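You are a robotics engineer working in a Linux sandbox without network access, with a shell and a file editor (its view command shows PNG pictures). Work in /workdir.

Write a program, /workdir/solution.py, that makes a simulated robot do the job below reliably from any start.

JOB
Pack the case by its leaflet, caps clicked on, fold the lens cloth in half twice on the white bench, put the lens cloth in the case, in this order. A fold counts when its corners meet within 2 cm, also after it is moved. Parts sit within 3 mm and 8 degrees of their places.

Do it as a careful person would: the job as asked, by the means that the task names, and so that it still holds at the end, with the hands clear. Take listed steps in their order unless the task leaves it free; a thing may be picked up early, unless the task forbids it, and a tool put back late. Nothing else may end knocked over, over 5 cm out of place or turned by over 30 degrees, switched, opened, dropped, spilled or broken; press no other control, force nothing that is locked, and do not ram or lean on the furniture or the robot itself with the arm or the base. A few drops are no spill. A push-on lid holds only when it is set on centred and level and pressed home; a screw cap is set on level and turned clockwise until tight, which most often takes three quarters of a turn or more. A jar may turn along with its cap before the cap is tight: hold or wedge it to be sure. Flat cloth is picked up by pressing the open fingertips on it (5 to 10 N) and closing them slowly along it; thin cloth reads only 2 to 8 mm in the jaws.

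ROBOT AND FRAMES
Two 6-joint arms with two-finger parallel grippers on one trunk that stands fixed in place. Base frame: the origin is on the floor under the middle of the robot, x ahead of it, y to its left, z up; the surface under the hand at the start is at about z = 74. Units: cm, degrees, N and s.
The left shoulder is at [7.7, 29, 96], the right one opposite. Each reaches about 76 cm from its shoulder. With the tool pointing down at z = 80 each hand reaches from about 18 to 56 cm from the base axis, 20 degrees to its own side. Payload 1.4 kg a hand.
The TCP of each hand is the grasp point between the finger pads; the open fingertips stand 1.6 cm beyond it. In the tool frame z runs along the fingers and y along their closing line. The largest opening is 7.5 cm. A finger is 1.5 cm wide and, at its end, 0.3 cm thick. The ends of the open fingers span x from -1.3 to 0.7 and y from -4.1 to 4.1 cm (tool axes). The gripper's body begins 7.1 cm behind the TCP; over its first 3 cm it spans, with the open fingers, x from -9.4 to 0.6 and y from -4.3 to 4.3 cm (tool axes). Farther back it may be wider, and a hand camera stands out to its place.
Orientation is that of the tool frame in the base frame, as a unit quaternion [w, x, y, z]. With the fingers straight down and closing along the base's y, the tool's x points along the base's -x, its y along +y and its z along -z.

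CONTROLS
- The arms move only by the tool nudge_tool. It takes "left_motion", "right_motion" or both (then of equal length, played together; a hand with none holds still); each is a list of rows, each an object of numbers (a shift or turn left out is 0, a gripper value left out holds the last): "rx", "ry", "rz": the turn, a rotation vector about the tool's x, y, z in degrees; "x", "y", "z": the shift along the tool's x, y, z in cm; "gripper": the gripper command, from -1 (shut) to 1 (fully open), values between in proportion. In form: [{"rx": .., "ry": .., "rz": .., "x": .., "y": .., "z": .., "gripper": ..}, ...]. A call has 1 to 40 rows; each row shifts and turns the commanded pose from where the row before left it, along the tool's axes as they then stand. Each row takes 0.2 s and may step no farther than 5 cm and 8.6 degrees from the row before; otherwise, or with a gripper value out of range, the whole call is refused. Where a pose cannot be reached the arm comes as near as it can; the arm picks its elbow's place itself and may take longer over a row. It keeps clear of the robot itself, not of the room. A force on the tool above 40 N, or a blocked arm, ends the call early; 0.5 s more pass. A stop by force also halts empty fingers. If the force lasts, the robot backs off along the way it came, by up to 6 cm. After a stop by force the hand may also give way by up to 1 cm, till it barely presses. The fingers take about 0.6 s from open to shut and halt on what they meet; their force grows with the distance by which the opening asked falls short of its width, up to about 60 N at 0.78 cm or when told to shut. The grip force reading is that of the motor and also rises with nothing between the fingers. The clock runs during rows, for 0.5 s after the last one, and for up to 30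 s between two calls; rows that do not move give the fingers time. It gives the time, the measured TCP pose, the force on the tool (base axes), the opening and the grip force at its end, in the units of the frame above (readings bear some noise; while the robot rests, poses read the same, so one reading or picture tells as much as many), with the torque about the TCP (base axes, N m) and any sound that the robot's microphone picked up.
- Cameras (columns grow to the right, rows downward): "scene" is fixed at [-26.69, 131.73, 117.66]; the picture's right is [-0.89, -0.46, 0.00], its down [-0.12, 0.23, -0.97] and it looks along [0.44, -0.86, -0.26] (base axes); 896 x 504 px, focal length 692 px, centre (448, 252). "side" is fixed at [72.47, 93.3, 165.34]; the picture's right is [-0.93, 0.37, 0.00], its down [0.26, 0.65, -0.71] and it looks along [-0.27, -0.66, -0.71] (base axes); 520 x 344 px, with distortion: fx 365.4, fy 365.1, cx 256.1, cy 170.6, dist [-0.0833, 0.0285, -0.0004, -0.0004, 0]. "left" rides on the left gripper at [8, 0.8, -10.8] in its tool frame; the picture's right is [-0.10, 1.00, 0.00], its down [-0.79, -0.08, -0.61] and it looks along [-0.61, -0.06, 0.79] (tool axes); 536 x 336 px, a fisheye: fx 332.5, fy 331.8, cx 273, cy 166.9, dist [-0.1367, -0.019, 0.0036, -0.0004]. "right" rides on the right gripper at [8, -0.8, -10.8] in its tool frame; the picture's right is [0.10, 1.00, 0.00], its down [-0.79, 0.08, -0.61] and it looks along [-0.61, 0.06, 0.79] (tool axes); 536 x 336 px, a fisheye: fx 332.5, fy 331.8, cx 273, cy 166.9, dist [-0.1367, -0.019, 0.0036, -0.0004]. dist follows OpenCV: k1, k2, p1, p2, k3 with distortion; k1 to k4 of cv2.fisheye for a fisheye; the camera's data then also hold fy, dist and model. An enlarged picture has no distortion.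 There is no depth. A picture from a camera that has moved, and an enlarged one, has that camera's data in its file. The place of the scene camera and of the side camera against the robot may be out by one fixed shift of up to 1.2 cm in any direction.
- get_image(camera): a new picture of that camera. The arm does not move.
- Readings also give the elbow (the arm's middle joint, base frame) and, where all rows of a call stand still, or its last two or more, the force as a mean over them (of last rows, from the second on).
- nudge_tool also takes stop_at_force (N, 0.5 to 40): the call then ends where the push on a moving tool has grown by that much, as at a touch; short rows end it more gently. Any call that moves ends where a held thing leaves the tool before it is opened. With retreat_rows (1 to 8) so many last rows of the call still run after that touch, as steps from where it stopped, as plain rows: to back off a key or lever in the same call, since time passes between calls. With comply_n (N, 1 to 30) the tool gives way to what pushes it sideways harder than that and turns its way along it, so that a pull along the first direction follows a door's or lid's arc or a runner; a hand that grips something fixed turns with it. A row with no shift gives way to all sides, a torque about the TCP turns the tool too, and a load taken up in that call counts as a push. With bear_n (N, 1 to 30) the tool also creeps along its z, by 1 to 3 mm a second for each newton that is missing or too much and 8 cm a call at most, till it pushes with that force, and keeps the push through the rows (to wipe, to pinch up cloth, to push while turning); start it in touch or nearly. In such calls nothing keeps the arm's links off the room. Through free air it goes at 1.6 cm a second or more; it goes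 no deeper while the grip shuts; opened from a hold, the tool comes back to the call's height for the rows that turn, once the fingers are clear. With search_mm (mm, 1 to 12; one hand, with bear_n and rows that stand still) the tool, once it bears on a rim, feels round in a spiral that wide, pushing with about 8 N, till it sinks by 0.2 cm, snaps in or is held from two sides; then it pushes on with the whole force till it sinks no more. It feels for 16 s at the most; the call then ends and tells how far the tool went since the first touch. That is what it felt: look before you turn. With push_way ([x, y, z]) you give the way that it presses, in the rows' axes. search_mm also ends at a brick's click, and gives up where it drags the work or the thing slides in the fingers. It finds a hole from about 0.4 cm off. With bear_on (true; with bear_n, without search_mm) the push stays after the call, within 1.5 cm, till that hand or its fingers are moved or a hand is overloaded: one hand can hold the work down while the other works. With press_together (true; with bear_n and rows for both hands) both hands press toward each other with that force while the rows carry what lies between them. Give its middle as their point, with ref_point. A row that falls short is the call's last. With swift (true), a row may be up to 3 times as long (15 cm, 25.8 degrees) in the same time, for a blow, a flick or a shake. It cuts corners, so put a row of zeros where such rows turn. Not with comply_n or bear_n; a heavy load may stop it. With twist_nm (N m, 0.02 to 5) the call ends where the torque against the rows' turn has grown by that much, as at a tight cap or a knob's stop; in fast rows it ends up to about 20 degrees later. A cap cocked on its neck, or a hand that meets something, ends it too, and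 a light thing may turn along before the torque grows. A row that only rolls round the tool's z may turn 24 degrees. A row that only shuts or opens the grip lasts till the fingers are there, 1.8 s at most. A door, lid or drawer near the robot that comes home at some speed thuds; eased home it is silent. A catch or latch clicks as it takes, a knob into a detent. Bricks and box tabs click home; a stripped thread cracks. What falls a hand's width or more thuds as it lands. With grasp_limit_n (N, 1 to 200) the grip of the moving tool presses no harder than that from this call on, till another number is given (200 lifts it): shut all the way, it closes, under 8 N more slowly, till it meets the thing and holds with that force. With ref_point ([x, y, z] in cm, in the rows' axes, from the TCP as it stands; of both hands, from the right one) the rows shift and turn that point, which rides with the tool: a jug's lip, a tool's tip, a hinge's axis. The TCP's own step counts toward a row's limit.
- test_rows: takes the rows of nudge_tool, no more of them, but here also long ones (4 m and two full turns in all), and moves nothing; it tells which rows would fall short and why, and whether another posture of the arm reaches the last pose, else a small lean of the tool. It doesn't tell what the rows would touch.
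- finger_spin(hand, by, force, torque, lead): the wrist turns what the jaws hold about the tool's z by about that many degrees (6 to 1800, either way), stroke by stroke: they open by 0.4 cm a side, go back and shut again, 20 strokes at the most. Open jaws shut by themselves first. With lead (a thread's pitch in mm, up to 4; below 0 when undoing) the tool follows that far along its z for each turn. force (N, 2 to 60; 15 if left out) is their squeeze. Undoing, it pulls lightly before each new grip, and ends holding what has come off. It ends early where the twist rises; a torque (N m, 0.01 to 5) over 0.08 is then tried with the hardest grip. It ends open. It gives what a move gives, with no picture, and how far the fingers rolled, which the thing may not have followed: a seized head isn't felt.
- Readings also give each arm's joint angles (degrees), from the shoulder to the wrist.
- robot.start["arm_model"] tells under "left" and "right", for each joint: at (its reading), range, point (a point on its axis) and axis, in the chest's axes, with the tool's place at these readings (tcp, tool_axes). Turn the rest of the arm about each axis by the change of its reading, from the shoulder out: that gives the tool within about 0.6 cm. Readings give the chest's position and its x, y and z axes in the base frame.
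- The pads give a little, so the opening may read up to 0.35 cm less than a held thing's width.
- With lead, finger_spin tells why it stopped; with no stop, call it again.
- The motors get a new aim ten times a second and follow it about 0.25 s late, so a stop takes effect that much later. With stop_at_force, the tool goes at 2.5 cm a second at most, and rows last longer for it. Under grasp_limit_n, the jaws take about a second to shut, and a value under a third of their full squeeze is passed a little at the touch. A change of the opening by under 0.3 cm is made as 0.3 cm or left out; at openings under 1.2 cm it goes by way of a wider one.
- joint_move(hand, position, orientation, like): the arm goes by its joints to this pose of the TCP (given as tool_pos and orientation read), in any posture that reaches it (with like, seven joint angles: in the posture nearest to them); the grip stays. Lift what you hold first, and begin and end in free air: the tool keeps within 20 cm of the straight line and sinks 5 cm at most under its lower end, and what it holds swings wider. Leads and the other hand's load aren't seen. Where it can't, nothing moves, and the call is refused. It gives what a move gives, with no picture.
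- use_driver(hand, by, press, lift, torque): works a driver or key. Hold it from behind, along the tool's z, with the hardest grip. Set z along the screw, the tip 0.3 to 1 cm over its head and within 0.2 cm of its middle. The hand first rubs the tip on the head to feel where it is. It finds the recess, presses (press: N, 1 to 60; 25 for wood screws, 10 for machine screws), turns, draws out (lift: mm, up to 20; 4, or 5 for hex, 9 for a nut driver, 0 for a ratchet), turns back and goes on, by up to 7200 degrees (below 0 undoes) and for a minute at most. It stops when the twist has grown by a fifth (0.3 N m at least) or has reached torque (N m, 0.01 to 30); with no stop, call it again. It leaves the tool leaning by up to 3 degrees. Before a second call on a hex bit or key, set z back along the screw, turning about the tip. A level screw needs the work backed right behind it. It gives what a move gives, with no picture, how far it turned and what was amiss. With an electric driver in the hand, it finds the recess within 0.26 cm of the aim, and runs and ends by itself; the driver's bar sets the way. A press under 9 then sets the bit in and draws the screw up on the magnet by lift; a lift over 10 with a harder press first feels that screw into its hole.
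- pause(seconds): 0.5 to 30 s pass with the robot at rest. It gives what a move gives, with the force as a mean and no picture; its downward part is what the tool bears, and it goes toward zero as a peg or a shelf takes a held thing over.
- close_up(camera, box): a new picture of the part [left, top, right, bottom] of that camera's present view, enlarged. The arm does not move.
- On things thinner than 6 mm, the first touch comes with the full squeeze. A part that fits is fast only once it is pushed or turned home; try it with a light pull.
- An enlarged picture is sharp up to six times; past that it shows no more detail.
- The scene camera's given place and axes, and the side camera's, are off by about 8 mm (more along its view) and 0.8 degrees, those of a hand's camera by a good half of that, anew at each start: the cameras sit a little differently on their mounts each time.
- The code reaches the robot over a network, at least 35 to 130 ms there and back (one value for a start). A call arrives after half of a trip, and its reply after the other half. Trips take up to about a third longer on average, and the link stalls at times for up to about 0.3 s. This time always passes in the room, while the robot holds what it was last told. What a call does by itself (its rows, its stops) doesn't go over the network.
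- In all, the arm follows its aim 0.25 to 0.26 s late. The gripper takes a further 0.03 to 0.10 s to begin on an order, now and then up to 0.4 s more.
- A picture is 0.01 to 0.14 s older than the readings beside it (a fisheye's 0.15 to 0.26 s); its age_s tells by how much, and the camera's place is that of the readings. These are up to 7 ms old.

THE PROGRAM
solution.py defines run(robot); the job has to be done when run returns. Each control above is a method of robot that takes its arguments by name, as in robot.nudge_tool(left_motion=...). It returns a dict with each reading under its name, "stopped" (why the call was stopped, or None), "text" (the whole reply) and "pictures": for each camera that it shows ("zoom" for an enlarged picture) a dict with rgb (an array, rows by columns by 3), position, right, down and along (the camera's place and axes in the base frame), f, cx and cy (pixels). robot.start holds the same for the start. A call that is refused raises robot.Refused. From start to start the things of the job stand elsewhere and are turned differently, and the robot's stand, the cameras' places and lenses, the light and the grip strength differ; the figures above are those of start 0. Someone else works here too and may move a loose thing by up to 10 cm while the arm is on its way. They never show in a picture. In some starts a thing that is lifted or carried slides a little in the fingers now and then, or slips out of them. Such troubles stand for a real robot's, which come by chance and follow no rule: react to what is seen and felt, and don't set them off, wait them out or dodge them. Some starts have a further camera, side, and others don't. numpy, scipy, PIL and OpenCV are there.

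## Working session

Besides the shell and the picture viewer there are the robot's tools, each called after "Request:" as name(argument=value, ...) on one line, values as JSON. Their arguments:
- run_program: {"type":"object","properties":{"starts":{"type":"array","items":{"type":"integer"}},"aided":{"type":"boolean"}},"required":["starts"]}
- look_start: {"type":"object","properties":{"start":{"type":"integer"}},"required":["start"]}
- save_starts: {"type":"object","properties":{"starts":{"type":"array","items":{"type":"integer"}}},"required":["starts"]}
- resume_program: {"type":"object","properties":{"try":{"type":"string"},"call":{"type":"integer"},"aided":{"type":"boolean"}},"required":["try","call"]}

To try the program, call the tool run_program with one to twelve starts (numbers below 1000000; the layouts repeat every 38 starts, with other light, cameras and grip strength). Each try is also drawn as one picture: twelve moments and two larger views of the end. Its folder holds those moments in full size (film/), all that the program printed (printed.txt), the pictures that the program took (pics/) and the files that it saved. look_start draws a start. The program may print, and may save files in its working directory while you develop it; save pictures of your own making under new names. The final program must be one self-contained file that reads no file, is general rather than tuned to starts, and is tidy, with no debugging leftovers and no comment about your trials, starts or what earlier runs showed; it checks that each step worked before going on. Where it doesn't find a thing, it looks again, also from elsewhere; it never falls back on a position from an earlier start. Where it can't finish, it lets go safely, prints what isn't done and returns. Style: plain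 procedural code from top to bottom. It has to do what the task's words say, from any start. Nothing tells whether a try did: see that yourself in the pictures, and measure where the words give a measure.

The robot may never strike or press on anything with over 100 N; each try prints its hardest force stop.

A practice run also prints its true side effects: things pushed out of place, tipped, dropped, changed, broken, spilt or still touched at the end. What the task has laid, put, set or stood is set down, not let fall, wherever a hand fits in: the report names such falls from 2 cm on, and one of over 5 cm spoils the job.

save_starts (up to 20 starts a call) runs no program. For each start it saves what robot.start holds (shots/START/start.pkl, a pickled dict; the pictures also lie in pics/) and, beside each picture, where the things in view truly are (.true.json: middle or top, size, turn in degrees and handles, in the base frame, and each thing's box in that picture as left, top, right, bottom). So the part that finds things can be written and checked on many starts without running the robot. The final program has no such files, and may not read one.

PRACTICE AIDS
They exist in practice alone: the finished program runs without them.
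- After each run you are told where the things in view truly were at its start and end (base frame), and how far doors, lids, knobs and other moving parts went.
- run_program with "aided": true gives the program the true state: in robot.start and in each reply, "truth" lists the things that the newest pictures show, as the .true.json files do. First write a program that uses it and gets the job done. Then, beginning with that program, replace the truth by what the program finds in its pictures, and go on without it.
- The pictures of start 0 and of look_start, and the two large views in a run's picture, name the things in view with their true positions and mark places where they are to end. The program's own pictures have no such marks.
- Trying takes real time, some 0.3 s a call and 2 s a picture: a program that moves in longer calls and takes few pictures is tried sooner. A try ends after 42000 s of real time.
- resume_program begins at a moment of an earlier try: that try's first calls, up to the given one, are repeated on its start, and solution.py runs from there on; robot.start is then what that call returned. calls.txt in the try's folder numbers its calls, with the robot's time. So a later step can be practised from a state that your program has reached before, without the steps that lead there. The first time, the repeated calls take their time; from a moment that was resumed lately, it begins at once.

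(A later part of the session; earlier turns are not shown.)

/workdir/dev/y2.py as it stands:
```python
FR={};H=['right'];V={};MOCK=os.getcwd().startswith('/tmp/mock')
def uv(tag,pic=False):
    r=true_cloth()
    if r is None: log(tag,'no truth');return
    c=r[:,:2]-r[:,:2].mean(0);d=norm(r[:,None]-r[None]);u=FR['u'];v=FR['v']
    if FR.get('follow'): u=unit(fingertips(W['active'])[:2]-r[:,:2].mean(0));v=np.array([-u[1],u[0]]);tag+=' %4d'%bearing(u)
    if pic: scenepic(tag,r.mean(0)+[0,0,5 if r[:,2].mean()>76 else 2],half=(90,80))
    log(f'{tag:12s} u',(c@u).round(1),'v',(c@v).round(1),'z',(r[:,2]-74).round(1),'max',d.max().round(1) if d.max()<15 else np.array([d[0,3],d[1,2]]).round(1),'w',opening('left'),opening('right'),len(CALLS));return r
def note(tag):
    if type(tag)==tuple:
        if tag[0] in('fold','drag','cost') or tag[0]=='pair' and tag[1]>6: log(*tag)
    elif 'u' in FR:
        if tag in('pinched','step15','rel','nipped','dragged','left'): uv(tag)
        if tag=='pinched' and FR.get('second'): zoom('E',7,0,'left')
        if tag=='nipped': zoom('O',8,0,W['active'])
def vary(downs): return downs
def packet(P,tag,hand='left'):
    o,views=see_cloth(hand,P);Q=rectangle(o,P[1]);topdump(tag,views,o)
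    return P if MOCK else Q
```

```bash
cd /workdir; ls; ls dev | head -150 | tr '\n' ' '; wc -l dev/p?.py solution.py; cat dev/b.sh; cat dev/x26.py
```

```text
__pycache__
dev
pics
runs
shots
solution.py
start0
summ.txt
v
b.sh c0.py cal.pkl cn.py cx.py dbg.py e1.py e2.py e3.py e4.py e5.py ed.py fs.py g1.py g2.py k1.py last.sh lay.py lib0.py log.txt mk.sh mock.py mont.py off.py p1.py p2.py p3.py p4.py p5.py p6.py p7.py p7_v4.py p7_v5.py p7_v6.py p8.py p8_old.py p8_sfold.py p8_v2.py p8_v3.py p8_v4.py p8_v5.py p8_v6.py queue.txt r1.py r2.py rx.py sight.pkl sight2.pkl summ.py sv.py t1.py t10.py t11.py t12.py t13.py t14.py t15.py t16.py t17.py t18.py t19.py t2.py t20.py t21.py t22.py t23.py t24.py t25.py t26.py t27.py t28.py t29.py t3.py t30.py t31.py t32.py t33.py t34.py t35.py t36.py t4.py t40.py t41.py t42.py t5.py t50.py t51.py t52.py t53.py t6.py t60.py t61.py t62.py t63.py t64.py t7.py t70.py t71.py t72.py t73.py t74.py t75.py t76.py t8.py t9.py tv.py vis0.py x1.py x10.py x11.py x12.py x13.py x14.py x15.py x16.py x17.py x18.py x19.py x2.py x20.py x21.py x22.py x23.py x24.py x25.py x26.py x27.py x28.py x29.py x3.py x4.py x5.py x6.py x7.py x8.py x9.py y0.py y1.py y2.py y3.py zv.py    189 dev/p1.py
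   244 dev/p2.py
   256 dev/p3.py
   260 dev/p4.py
    70 dev/p5.py
   185 dev/p6.py
   119 dev/p7.py
   438 dev/p8.py
  1905 solution.py
  3666 total
#!/bin/bash
cd /workdir/dev; ./mk.sh p1.py p2.py p3.py p4.py p5.py p6.py p7.py p8.py dbg.py cx.py rx.py y0.py y2.py "$@"


def run(robot):
    begin(robot);OPT.update(VAR.get(START,{}));print(VAR.get(START));ROLL['left']=OPT.get('roll',ROLL['left'])
    try:
        views=survey();o,_=cloth_outline(views);W['front']=find_front(views)
        W['floor']=floor_map(1.5);P=rectangle(o)
        for attempt in range(4):
            o,views=see_cloth('left',P);P=rectangle(o)
            if attempt==3 or not bring_near(P): break
        dump();log('FLAT call',len(CALLS),P)
        Q=packet(fold_first(P),'strip');dump();log('STRIP call',len(CALLS),Q);frame2();FR['pics']=('rel2',)
        Q=fold_second(Q);dump();log('PACKET call',len(CALLS),Q)
    except Exception: log(traceback.format_exc());print('FAILED',traceback.format_exc()[-100:])
    dump()


VAR={213:dict(roll=-30),198:dict(roll=-30),201:dict(roll=-30),195:dict(roll=-45),220:dict(roll=-45),270:dict(roll=-45),251:dict(roll=30),239:dict(roll=30)}
```

```bash
cd /workdir/dev; cat p8.py
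```

```text
# ---------------------------------------------------------------- handling the cloth

TIP = shift(.7, 0, 1.6)     # the corner of the fingertips that meets the bench
INSET = 1.2                 # how far from the cloth's side the fingertips pinch
LEANS = np.array([(turn, pitch, roll) for turn in range(-36, 37, 12) for pitch in range(-15, 46, 10)
                  for roll in range(-45, 61, 15)], float)
UPRIGHT = LEANS[(LEANS[:, 2] == 0) & (LEANS[:, 1] > 0)]
# First fold: how far past the middle each hand pinches, and its roll in laying down.
PAST, ROLL = {'left': .4, 'right': -.1}, {'left': 0, 'right': 45}
GIRTH = np.array([8, 8, 8, 8, 6, 5, 4.5, 4.5, 4.5, 4.5])    # radii of an arm, from the shoulder to the hand
OPT = dict(gape=4.7, out=.9, hook=3.2, side=.4, endz=.8, inl=2.0, lead=1.3, dip=2.7)
STRICT = (10, 30, 12)       # leeway of the lean in laying down
NO_WAY = 50                 # the cost of what cannot be done
# Ways of the fingertips: distance to the side on which the cloth comes to lie, and height.
HOVER = np.array([(0, 0), (0, 7)])
LAY = np.array([(20, 14.5), (19, 12.2), (14, 10.3), (9, 7), (5, 3.5), (0, 1.2)])
PULL = 13.0                 # how far the strip is drawn in as its near end is lifted


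def leaning(points, yaw, leans):
    """Tool poses with the fingertips at the points, for each lean (turn, pitch and roll) from the yaw."""
    turn, pitch, roll = np.reshape(leans, (-1, 3)).T
    R = Rotation.from_euler('ZXY', np.c_[yaw + turn, roll, 180 - pitch], degrees=True).as_matrix()
    poses = np.tile(np.eye(4), np.shape(points)[:-1] + (len(R), 1, 1))
    poses[..., :3, :3], poses[..., :3, 3] = R, np.asarray(points)[..., None, :] - R @ TIP[:3, 3]
    return poses


def way_points(places, line, way):
    """The points of a way that ends at each of the places, coming from the left of the line."""
    xy = np.reshape(places, (-1, 1, 2)) + way[:, :1] * direction(line + 90)
    return np.dstack([xy, np.broadcast_to(BENCH + way[:, 1], xy.shape[:2])])


def lean_costs(hand, points, yaw, leans, liked=(0, 15, 0), fence=(0, np.inf), leeway=(25, 50, 45)):
    """What each lean costs at each point; much if out of reach, in the way of things, or beyond the fence.

    The fence keeps the hands apart. It is given by its bearing and its distance from the fingertips.
    """
    hull = hand_points(5)[::2] - TIP[:3, 3]
    cloud = hull[hull[:, 2] < -3] @ leaning(np.zeros(3), yaw, leans)[:, :3, :3].transpose(0, 2, 1)
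    room = joint_room(hand, leaning(points, yaw, leans))
    free = (room > -8) & ((cloud[..., :2] @ direction(fence[0])).max(1) < fence[1])
    index = np.nonzero(free)
    cloud = points[index[:-1]][:, None] + cloud[index[-1]]
    free[index] = (on_map(W['floor'], cloud) < cloud[..., 2] - 1).all(1)
    return (3 * np.exp(-np.maximum(room, -8) / 3) + NO_WAY * (room < 0) + 9 * NO_WAY * ~free
            + (((leans - liked) / leeway) ** 2).sum(1))


def line_ends(middles, line, span):
    """Place, yaw and fence of each hand on a line: far apart both face along it, close together they face each other."""
    left, right = (middles + s * span / 2 * direction(line) for s in (1, -1))
    if span > 20:
        return {'right': (right, line, (line, 7.5)), 'left': (left, line, (line + 180, span - 9))}
    return {'right': (right, line, (line, 3.5)), 'left': (left, line + 180, (line + 180, 3.5))}


def skeleton(hand, poses):
    """Middles of balls, with the radii in GIRTH, that fill the arm at each of the poses."""
    q = np.radians(joints_for(hand, poses))
    out = np.c_[direction(-SIDE[hand] * np.degrees(q[:, 0])), np.zeros(len(q))]
    angles = np.c_[q[:, 1], q[:, 1] + q[:, 2] - np.pi / 2, q[:, 1] + q[:, 2]][:, [0, 0, 0, 1, 2, 2, 2, 2], None]
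    links = np.array([8.8, 8.8, 8.8, 6, 6.1, 6.1, 6.1, 6.1])[:, None] * (np.sin(angles) * out[:, None] + np.cos(angles) * [0, 0, 1])
    arm = [6, 30 * SIDE[hand], 96] + 2 * out[:, None] + np.cumsum(links, 1)
    return np.hstack([arm, placed_points(poses, np.array([(-4.4, 0, -16.6), (-4.4, 0, -11)]))])


def lean_pair(point, line, span, liked, leeway=(25, 50, 45)):
    """The cost and the poses of the best leans for both hands around a point, with the arms clear of each other."""
    costs, poses, balls = [], [], []
    for hand, (place, yaw, fence) in line_ends(point[:2], line, span).items():
        cost = lean_costs(hand, np.r_[place, point[2]][None], yaw, LEANS, liked[hand], fence, leeway)[0]
        good = cost.argsort()[:60]
        costs.append(cost[good])
        poses.append(leaning(np.r_[place, point[2]], yaw, LEANS[good]))
        balls.append(skeleton(hand, poses[-1]))
    gaps = (norm(balls[0][:, None, :, None] - balls[1][:, None]) - GIRTH[:, None] - GIRTH).min((2, 3))
    cost = costs[0][:, None] + costs[1] + np.exp(np.minimum(4 - gaps, 6))
    i, j = np.unravel_index(cost.argmin(), cost.shape)
    note(('gap', gaps[i, j]))
    return cost[i, j], {'right': poses[0][i], 'left': poses[1][j]}


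def both_cost(middles, line, span, way):
    """For each middle the cost of having both hands upright on the line, at the heights of the way."""
    return sum(lean_costs(hand, way_points(places, line, way), yaw, UPRIGHT, fence=fence).mean(1).min(-1)
               for hand, (places, yaw, fence) in line_ends(middles, line, span).items())


def lay_cost(end, line, span):
    """The cost of drawing the hanging cloth down till the fingertips are around the end."""
    liked = {hand: (0, 20, ROLL[hand]) for hand in SIDE}
    first, middle, last = way_points(end, line, LAY[[0, 3, -1]])[0]
    return np.mean([lean_pair(first, line, span, liked)[0], lean_pair(middle, line, span, liked)[0],
                    lean_pair(last, line, span, liked, STRICT)[0]])


def flip_costs(middles, line, width, length):
    """For each middle of a strip, the cost of laying its near end on its far end."""
    ahead, span = direction(line - 90), width - 3.1
    starts = middles - (length / 2 - 3) * ahead
    room = (middles - PULL * ahead)[:, 0] - abs(ahead[1]) * width / 2 - W['front']
    return (both_cost(starts - ahead, line, span, HOVER) + both_cost(starts - 4 * ahead, line, span, np.array([(0, 13)]))
            + both_cost(starts + (length - 1 - PULL) * ahead, line, span, HOVER) + room / 15 + NO_WAY * (room < 2))


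def free_places(line, width, length, step=2.0):
    """Middles at which such a rectangle lies on the bench, clear of all things."""
    middles = grid_points(np.arange(W['front'] + 6, 62, step), np.arange(-40, 40, step))[:, :2]
    ground = spots((middles[:, None], line, width, length), *grid_points(*[np.linspace(-1, 1, 15)] * 2).T[:2])
    return middles[((on_map(W['floor'], ground) == BENCH) & (ground[..., 0] > W['front'])).all(1)]


def cheapest(options, what):
    """The rest of the option whose first entry, its cost, is the lowest."""
    best = min(options, key=lambda option: option[0], default=[np.inf])
    note(('cost', what, round(best[0], 1)))
    if best[0] > NO_WAY / 3:
        raise Trouble('there is no way to ' + what)
    return best[1:]


def fingertips(hand):
    return (tool_now(hand) @ TIP)[:3, 3]


def set_all_fingers(hands, widths):
    return send({hand: [joints_for(hand, W['command'][hand])] * len(widths) for hand in hands}, widths)


def bear_down(hand, force):
    for _ in range(3):
        height = fingertips(hand)[2]
        press(hand, TIP, force)
        if height - fingertips(hand)[2] < .6:
            break


def land(hand, down, width, force):
    """Presses the open fingertips on the cloth at the pose."""
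    glide(hand, shift(z=.8) @ down, 1.5, width)
    settle(hand, shift(z=.8) @ down, within=(.15, .15, .4, .7, .7, 3))
    glide(hand, shift(z=-.2) @ down, .4)
    bear_down(hand, force)


def pinch(hands, width, force, sweep=(0, 0, 0)):
    """Closes the fingers along the cloth on which they press; gives the thinnest hold.

    With a sweep the hands move that way meanwhile, so that the finger on that side stays where it is.
    """
    W['squeeze'].update(dict.fromkeys(hands, 200))
    widths = np.r_[np.arange(width, 1.25, -.35), 0, 0]
    steps = np.outer((width - np.maximum(widths, .6)) / 2 + OPT['lead'], sweep)
    if not send({hand: [joints_for(hand, shift(*step) @ W['command'][hand]) for step in steps] for hand in hands}, widths):
        for hand in hands:
            press(hand, TIP, force)
        set_all_fingers(hands, [0, 0])
    for hand in hands:
        press(hand, TIP, 0)
    return min(map(opening, hands))


def unpinch(hands, width):
    """Opens the fingers and lifts them off."""
    widths = np.minimum(np.arange(1.3, width + 1, .6), width)
    follow({hand: [tool_now(hand)] * len(widths) for hand in hands}, widths)
    follow(paths_to({hand: tool_now(hand) for hand in hands}, {hand: shift(z=6) @ tool_now(hand) for hand in hands}, 1))


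def slide(piece, goal, goal_line):
    """Draws the flat cloth over the bench under both fingertips, till its middle lies at the goal."""
    middle, line, width, length = piece
    steps = np.linspace(0, 1, 3 + int(max(norm(goal - middle), abs(goal_line - line) / 3) / 1.5))
    frames = np.array([pose(rot([0, 0, line - 90 + k * (goal_line - line)]), [*(middle + k * (goal - middle)), BENCH])
                       for k in steps])
    options = []
    for x, y, _ in grid_points(np.array([-1, 0, 1]) * (length / 2 - 5), np.array([-1, 0, 1]) * (width / 2 - 5.5)):
        way = apply(frames[-1], [x, y, 0]) - apply(frames[0], [x, y, 0])
        lead = unit(way) @ (apply(frames[0], [x, y, 0]) - frames[0][:3, 3])
        for hand in SIDE:
            for yaw in range(-180, 180, 30):
                for pitch in (5, 20, 35):
                    poses = frames @ tool([x, y, 0], yaw, pitch) @ inv(TIP)
                    room, cloud = joint_room(hand, poses).min(), placed_points(poses, hand_points(6)[::2])
                    if room > 2 and (on_map(W['floor'], cloud) < cloud[..., 2] + 1).all():
                        options.append((-norm(way) - lead + pitch / 10 + 20 / room, hand, poses))
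    hand, poses = cheapest(options, 'slide the cloth into reach')
    use(hand)
    travel(hand, shift(z=2) @ poses[0], 6)
    settle(hand, shift(z=.6) @ poses[0], within=(.5, .5, .4, .6, .6, 5))
    follow({hand: [poses[0]] * 8 + list(poses)}, bear_n=3)
    lag = (poses[-1] @ TIP)[:2, 3] - fingertips(hand)[:2]       # the soft wrist stays behind by about as much each time
    follow({hand: path_to(tool_now(hand), shift(*lag) @ poses[-1], least=8)}, bear_n=3)
    glide(hand, shift(z=4) @ tool_now(hand), 1.5)


def bring_near(piece):
    """Slides the flat cloth to where both hands reach the ends of its midline; tells whether that was needed."""
    middle, line, width, length = piece
    now, options = both_cost(middle, line, width - 2 * INSET, HOVER)[0], []
    for goal_line in range(70, 111, 10):
        middles = free_places(goal_line, width - 1, length - 1, 1.5)
        cost = both_cost(middles, goal_line, width - 2 * INSET, HOVER) + norm(middles - middle) / 40
        options += [(c + abs(goal_line - line) / 100, m, goal_line) for c, m in zip(cost, middles)]
    goal, goal_line = cheapest(options + [(now - .8, middle, line)], 'reach the cloth with both hands')
    if goal is not middle:
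        slide(piece, goal, goal_line)
    return goal is not middle


# ---------------------------------------------------------------- folding

def pose_to_see(hand, down, places):
    """The pose nearest to a hover over down at which the hand's camera shows most of the ground around the places."""
    view, wrist = W['open view'][hand], shift(-4.4, 0, -24)
    around = np.vstack([grid_points([x - 1.6, x + 1.6], [y - 1.6, y + 1.6]) for x, y in places])
    options = []
    for tilt, height, _ in grid_points(np.arange(0, 36, 5), np.arange(7, 20)):
        T = shift(z=height) @ down @ wrist @ twist([0, 0, 0, 0, tilt, 0]) @ inv(wrist)
        cloud = apply(T, hand_points(4))
        if (T @ TIP)[2, 3] > BENCH + 5.5 and (cloud[:, 2] > on_map(W['floor'], cloud) + 1.5).all():
            hidden = ~usable(view, project(view, apply(view['tool'] @ inv(T), around)))
            options.append((hidden.sum() + tilt / 25 + height / 15 + np.maximum(1 - joint_room(hand, T), 0), T))
    return cheapest(options, 'look at the cloth')[0]


def upright_lean(hand, place, yaw, fence):
    return UPRIGHT[lean_costs(hand, way_points(place, 0, HOVER), yaw, UPRIGHT, fence=fence)[0].sum(0).argmin()]


def view_from_above(hand, down, places):
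    """Takes a picture of the places and then hovers over the pose."""
    travel(hand, pose_to_see(hand, down, places), 4)
    view = look(hand)
    glide(hand, shift(z=4) @ down)
    return view


def aim_between(hand, down, piece):
    """Moves the pose for a pinch at the hand's side of the flat cloth till it is midway between the two corners."""
    line, place, out = piece[1], (down @ TIP)[:2, 3], direction(piece[1]) * SIDE[hand]
    corners, ahead = spots(piece, [1, -1], SIDE[hand]), direction(line - 90)
    view = view_from_above(hand, down, corners)
    seen = [see_corner(view, corner, bearing(corner - piece[0])) for corner in corners]
    edge = see_edge(view, place + INSET * out - 2.5 * ahead, 5 * ahead, -out)
    moved = [ahead @ (found - corner) for found, corner in zip(seen, corners) if found is not None]
    note(('aim', hand, *seen, edge))
    return shift(*((np.mean(moved) if moved else 0) + PAST[hand]) * ahead - (edge or 0) * out) @ down


def move_line(point, line, span, liked, leeway=(25, 50, 45), width=None):
    """Brings the fingertips of both hands together onto a line around a point; with a width they open on the way."""
    left, right = fingertips('left'), fingertips('right')
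    start, start_line, ways = (left + right) / 2, bearing(left - right), {hand: [tool_now(hand)] for hand in SIDE}
    for k in np.linspace(0, 1, 2 + int(max(norm(point - start) / 6, abs(line - start_line) / 15)))[1:]:
        cost, poses = lean_pair(start + k * (point - start), start_line + k * (line - start_line), span, liked, leeway)
        note(('pair', cost))
        for hand, way in paths_to({hand: way[-1] for hand, way in ways.items()}, poses, .4 if width else 1.5, 4).items():
            ways[hand] += way
    widths = width and np.minimum(opening('left') + .7 * np.arange(2, len(ways['left']) + 1), width)
    if not follow({hand: way[1:] for hand, way in ways.items()}, widths) or min(map(opening, SIDE)) < .06:
        raise Trouble('the cloth slipped from the fingers')


def plan_strip(piece):
    """Where the fingertips end the first fold, and on what line, so that both hands reach the strip for the second."""
    middle, line, width, length = piece
    options = []
    for goal_line in range(-20, 31, 10):
        middles = free_places(goal_line, width + 3, length / 2 + 3)
        again = flip_costs(middles, goal_line + 90, length / 2, width) + norm(middles - middle) / 100
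        for i in again.argsort()[:12]:
            end = middles[i] - (length / 4 - 2.3) * direction(goal_line + 90)
            options.append((again[i] + lay_cost(end, goal_line, width - 2 * INSET) + abs(goal_line) / 100, end, goal_line))
    return cheapest(options, 'lay down the folded cloth')


def fold_first(piece):
    """Lifts the cloth by both ends of its midline, so that the halves hang together, and draws it down as a strip."""
    middle, line, width, length = piece
    goal, goal_line = plan_strip(piece)
    leans, downs = {}, {}
    park('left')
    for hand, (place, yaw, fence) in line_ends(middle, line, width - 2 * INSET).items():
        leans[hand] = upright_lean(hand, place, yaw, fence)
        downs[hand] = aim_between(hand, leaning(np.r_[place, BENCH], yaw, leans[hand])[0], piece)
    note(('fold', goal, goal_line, *leans.values()))
    for hand, down in downs.items():
        land(hand, down, 4.2, 8)
    if pinch(SIDE, 4.2, 8) < .08:
        raise Trouble('the hands did not get the cloth')
    note('pinched')
    left, right = fingertips('left'), fingertips('right')
    span, rolled = norm(left - right) - .3, {hand: (0, leans[hand][1], ROLL[hand]) for hand in SIDE}
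    follow(paths_to({hand: tool_now(hand) for hand in SIDE}, {hand: shift(z=3.5) @ tool_now(hand) for hand in SIDE}, 1))
    move_line((left + right) / 2 + [0, 0, 15.5], bearing(left - right), span, leans)
    for k, point in enumerate(way_points(goal, goal_line, LAY)[0]):
        move_line(point, goal_line, span, *((leans,) if k < 1 else (rolled,) if k < 4 else (rolled, STRICT)))
    unpinch(SIDE, 3.5)
    note('rel')
    park('right')
    W['active'] = 'left'
    return goal + (length / 4 - 2.3) * direction(goal_line + 90), goal_line + 90, length / 2, width


def fold_second(piece):
    """Scoops up the strip's near end at both corners, lays it on the far end and strokes it flat."""
    middle, line, width, length = piece
    axes, gape, inl = direction(line + np.array([-90, 0])), OPT['gape'], OPT['inl']
    cheapest([flip_costs(middle[None], line, width, length)], 'fold the strip')
    leans, downs, corners = {}, {}, {}
    park('left')
    for hand, (place, yaw, fence) in line_ends(spots(piece, -1, 0) + [gape / 2 - OPT['out'], (1.1 - inl) / 2] @ axes, line, width - 1.1 - inl).items():
        leans[hand], corner = upright_lean(hand, place, yaw, fence), spots(piece, -1, SIDE[hand])
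        down = leaning(np.r_[place, BENCH], yaw, leans[hand] + [0, 0, 3 * SIDE[hand]])[0]
        seen = see_corner(view_from_above(hand, down, [corner]), corner, line + 90 - 45 * SIDE[hand])
        note(('aim', hand, corner, seen))
        corners[hand] = corner if seen is None else seen
        downs[hand] = shift(*corners[hand] - corner) @ down
    note(('fold', *leans.values()))
    for hand, down in downs.items():
        land(hand, down, gape, 6)
    inset = (corners['left'] - fingertips('left')[:2]) @ axes[1]
    note('landed2')
    if pinch(SIDE, gape, 6, np.r_[axes[0], 0]) < .08:
        raise Trouble('the hands did not get the cloth')
    note('shut2')
    start, across = (fingertips('left') + fingertips('right'))[:2] / 2, (fingertips('left') - fingertips('right'))[:2]
    span, turn = norm(across) - .2, 0
    for along, z in (.9, 3), (-6, 13), (-3, 10.5):
        move_line(np.r_[start + along * axes[0], BENCH + z], bearing(across), span, leans)
    note('way2')
    far = spots(piece, 1, 1) + [-PULL, 1.3] @ axes
    for along, aside, z in (-5, 1.5, 5), (-2.5, 1.5, 2.7), (0, .5, 1.8), (0, 0, OPT['endz']):
        end = far + [along - OPT['hook'], aside - inset - OPT['side']] @ axes - span / 2 * direction(line + turn)
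        move_line(np.r_[end, BENCH + z], line + turn, span, leans, STRICT)
        seen = see_corner(look('left'), far, line - 45) if aside else None
        note(('aim', 'far', far, seen, inset))
        far = far if seen is None else seen
        other = see_corner(look('right'), far - width * axes[1], line - 135, height=1.2) if aside and not along else None
        turn = turn if other is None else np.clip(bearing(far - other) - line, -6, 6)
    note('laid2')
    for along, z in (OPT['dip'], .7), (OPT['dip'], -.4), (OPT['dip'], .8), (OPT['dip'] + 1.5, 1.3):
        move_line(np.r_[end + (along + 1.5) * axes[0], BENCH + z], line + turn, span, leans, STRICT, 3)
        note('stroked2')
    move_line(np.r_[end + 6 * axes[0], BENCH + 7], line + turn, span + 2, leans)
    note('rel2')
    park('right')
    W['active'] = 'left'
    return far - [length / 4, width / 2] @ axes, line, width, length / 2


# ---------------------------------------------------------------- bringing the folded cloth into the case

NIP = 2.5       # how far from the closed corner the fingertips pinch
TRAIL = 10.0    # how far behind the fingertips lies the point about which the dragged cloth turns
LANE = -21.0    # the x, in the case's frame, along which it passes the case


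def drag_way(place, course, reach):
    """Points of the fingertips and courses that draw the cloth along the front of the case and slantwise into the bay.

    The cloth's middle is reach behind the fingertips.
    """
    case = W['scene']['case']
    slant = direction(45)
    pivot = apply(inv(case), np.r_[place - TRAIL * direction(course), BENCH])[:2]
    stations = [(LANE, min(pivot[1] - 8, CASE_HALF[1] + 12)), BAY_MIDDLE + LANE * slant / slant[0],
                BAY_MIDDLE - (TRAIL - reach) * slant]
    stations = stations[2 if pivot[1] - pivot[0] < BAY_MIDDLE[1] + 4 else 1 if pivot[1] < CASE_HALF[1] + 14 else 0:]
    pivots, courses = [pivot], [course - bearing(case[:, 0])]
    for station in stations:
        turn = (bearing(station - pivots[-1]) - courses[-1] + 180) % 360 - 180
        swing, run = 1 + int(abs(turn) / 9), 1 + int(norm(station - pivots[-1]) / 2)
        pivots += [pivots[-1]] * swing + list(np.linspace(pivots[-1], station, run + 1)[1:])
        courses += list(courses[-1] + turn * np.minimum(np.arange(1, swing + run + 1) / swing, 1))
    xy = np.array(pivots) + TRAIL * direction(np.array(courses))
    outside = (abs(xy) - CASE_HALF).max(1)
    heights = np.interp(outside, [4, 8], [CASE_RIM + 1.5, 1.6])
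    return apply(case, np.c_[xy, heights]), np.array(courses) + bearing(case[:, 0])


def plan_drag(points, courses):
    """The hand, its pose for the pinch and its poses along as much of the way as is best done with one hold."""
    holds = []
    for hand in SIDE:
        for flip in (0, 180):
            along = np.array([lean_costs(hand, p[None], c + flip, LEANS, (0, 20, 0))[0] for p, c in zip(points, courses)])
            take = np.array([lean_costs(hand, way_points(p[:2], 0, HOVER), c + flip, UPRIGHT, (0, 20, 0))[0].mean(0)
                             for p, c in zip(points, courses)]) + (UPRIGHT[:, 0] / 12) ** 2 + 9 * (points[:, 2:] > BENCH + 2)
            holds.append((hand, flip, along, take))
    rest = np.zeros(len(points))
    for i in range(len(points) - 2, -1, -1):
        options = [(2 + take[i].min() + np.maximum.accumulate(along[i:].min(1))[1:] + rest[i + 1:], hand, flip, along, take)
                   for hand, flip, along, take in holds]
        cost, hand, flip, along, take = min(options, key=lambda option: option[0].min())
        rest[i] = cost.min()
    cheapest([(rest[0] - 4,)], 'bring the cloth to the case')
    poses = [leaning(p, c + flip, LEANS[k])[0] for p, c, k in zip(points[:cost.argmin() + 2], courses, along.argmin(1))]
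    return hand, leaning(np.r_[points[0, :2], BENCH], courses[0] + flip, UPRIGHT[take[0].argmin()])[0], poses


def stow(piece, course):
    """Draws the folded cloth by its closed corner, which points along the course, into the bay."""
    for _ in range(4):
        middle, line, width, length = piece
        reach = np.hypot(width, length) / 2 - NIP
        place = middle + reach * direction(course)
        points, courses = drag_way(place, course, reach)
        hand, down, poses = plan_drag(points, courses)
        note(('drag', hand, place, course, heading(down), len(poses), len(points)))
        use(hand)
        travel(hand, shift(z=7) @ down, 6)
        corner = place + NIP * direction(course)
        seen = see_corner(look(hand), corner, course, 4, .7)
        down = down if seen is None else shift(*seen - corner) @ down
        land(hand, down, 6, 5)
        if pinch([hand], 6, 5) < .1:
            raise Trouble('the hand did not get the cloth')
        note('nipped')
        way = sum((path_to(A, B, 1.5, 5) for A, B in zip([tool_now(hand)] + poses[1:], poses[1:])), [])
        for i in range(0, len(way), 12):
            if not follow({hand: way[i:i + 12]}) or opening(hand) < .08:
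                raise Trouble('the cloth slipped from the fingers')
            note('dragged')
        glide(hand, shift(z=BENCH + 1.2 - fingertips(hand)[2]) @ tool_now(hand), .6)
        course = courses[len(poses) - 1]
        piece = fingertips(hand)[:2] - reach * direction(course), course + 45, width, length
        unpinch([hand], 4.5)
        note('left')
        if len(poses) == len(points):
            return piece
        piece = rectangle(see_cloth(hand, piece)[0], course + 45)
        course = piece[1] - 45
```

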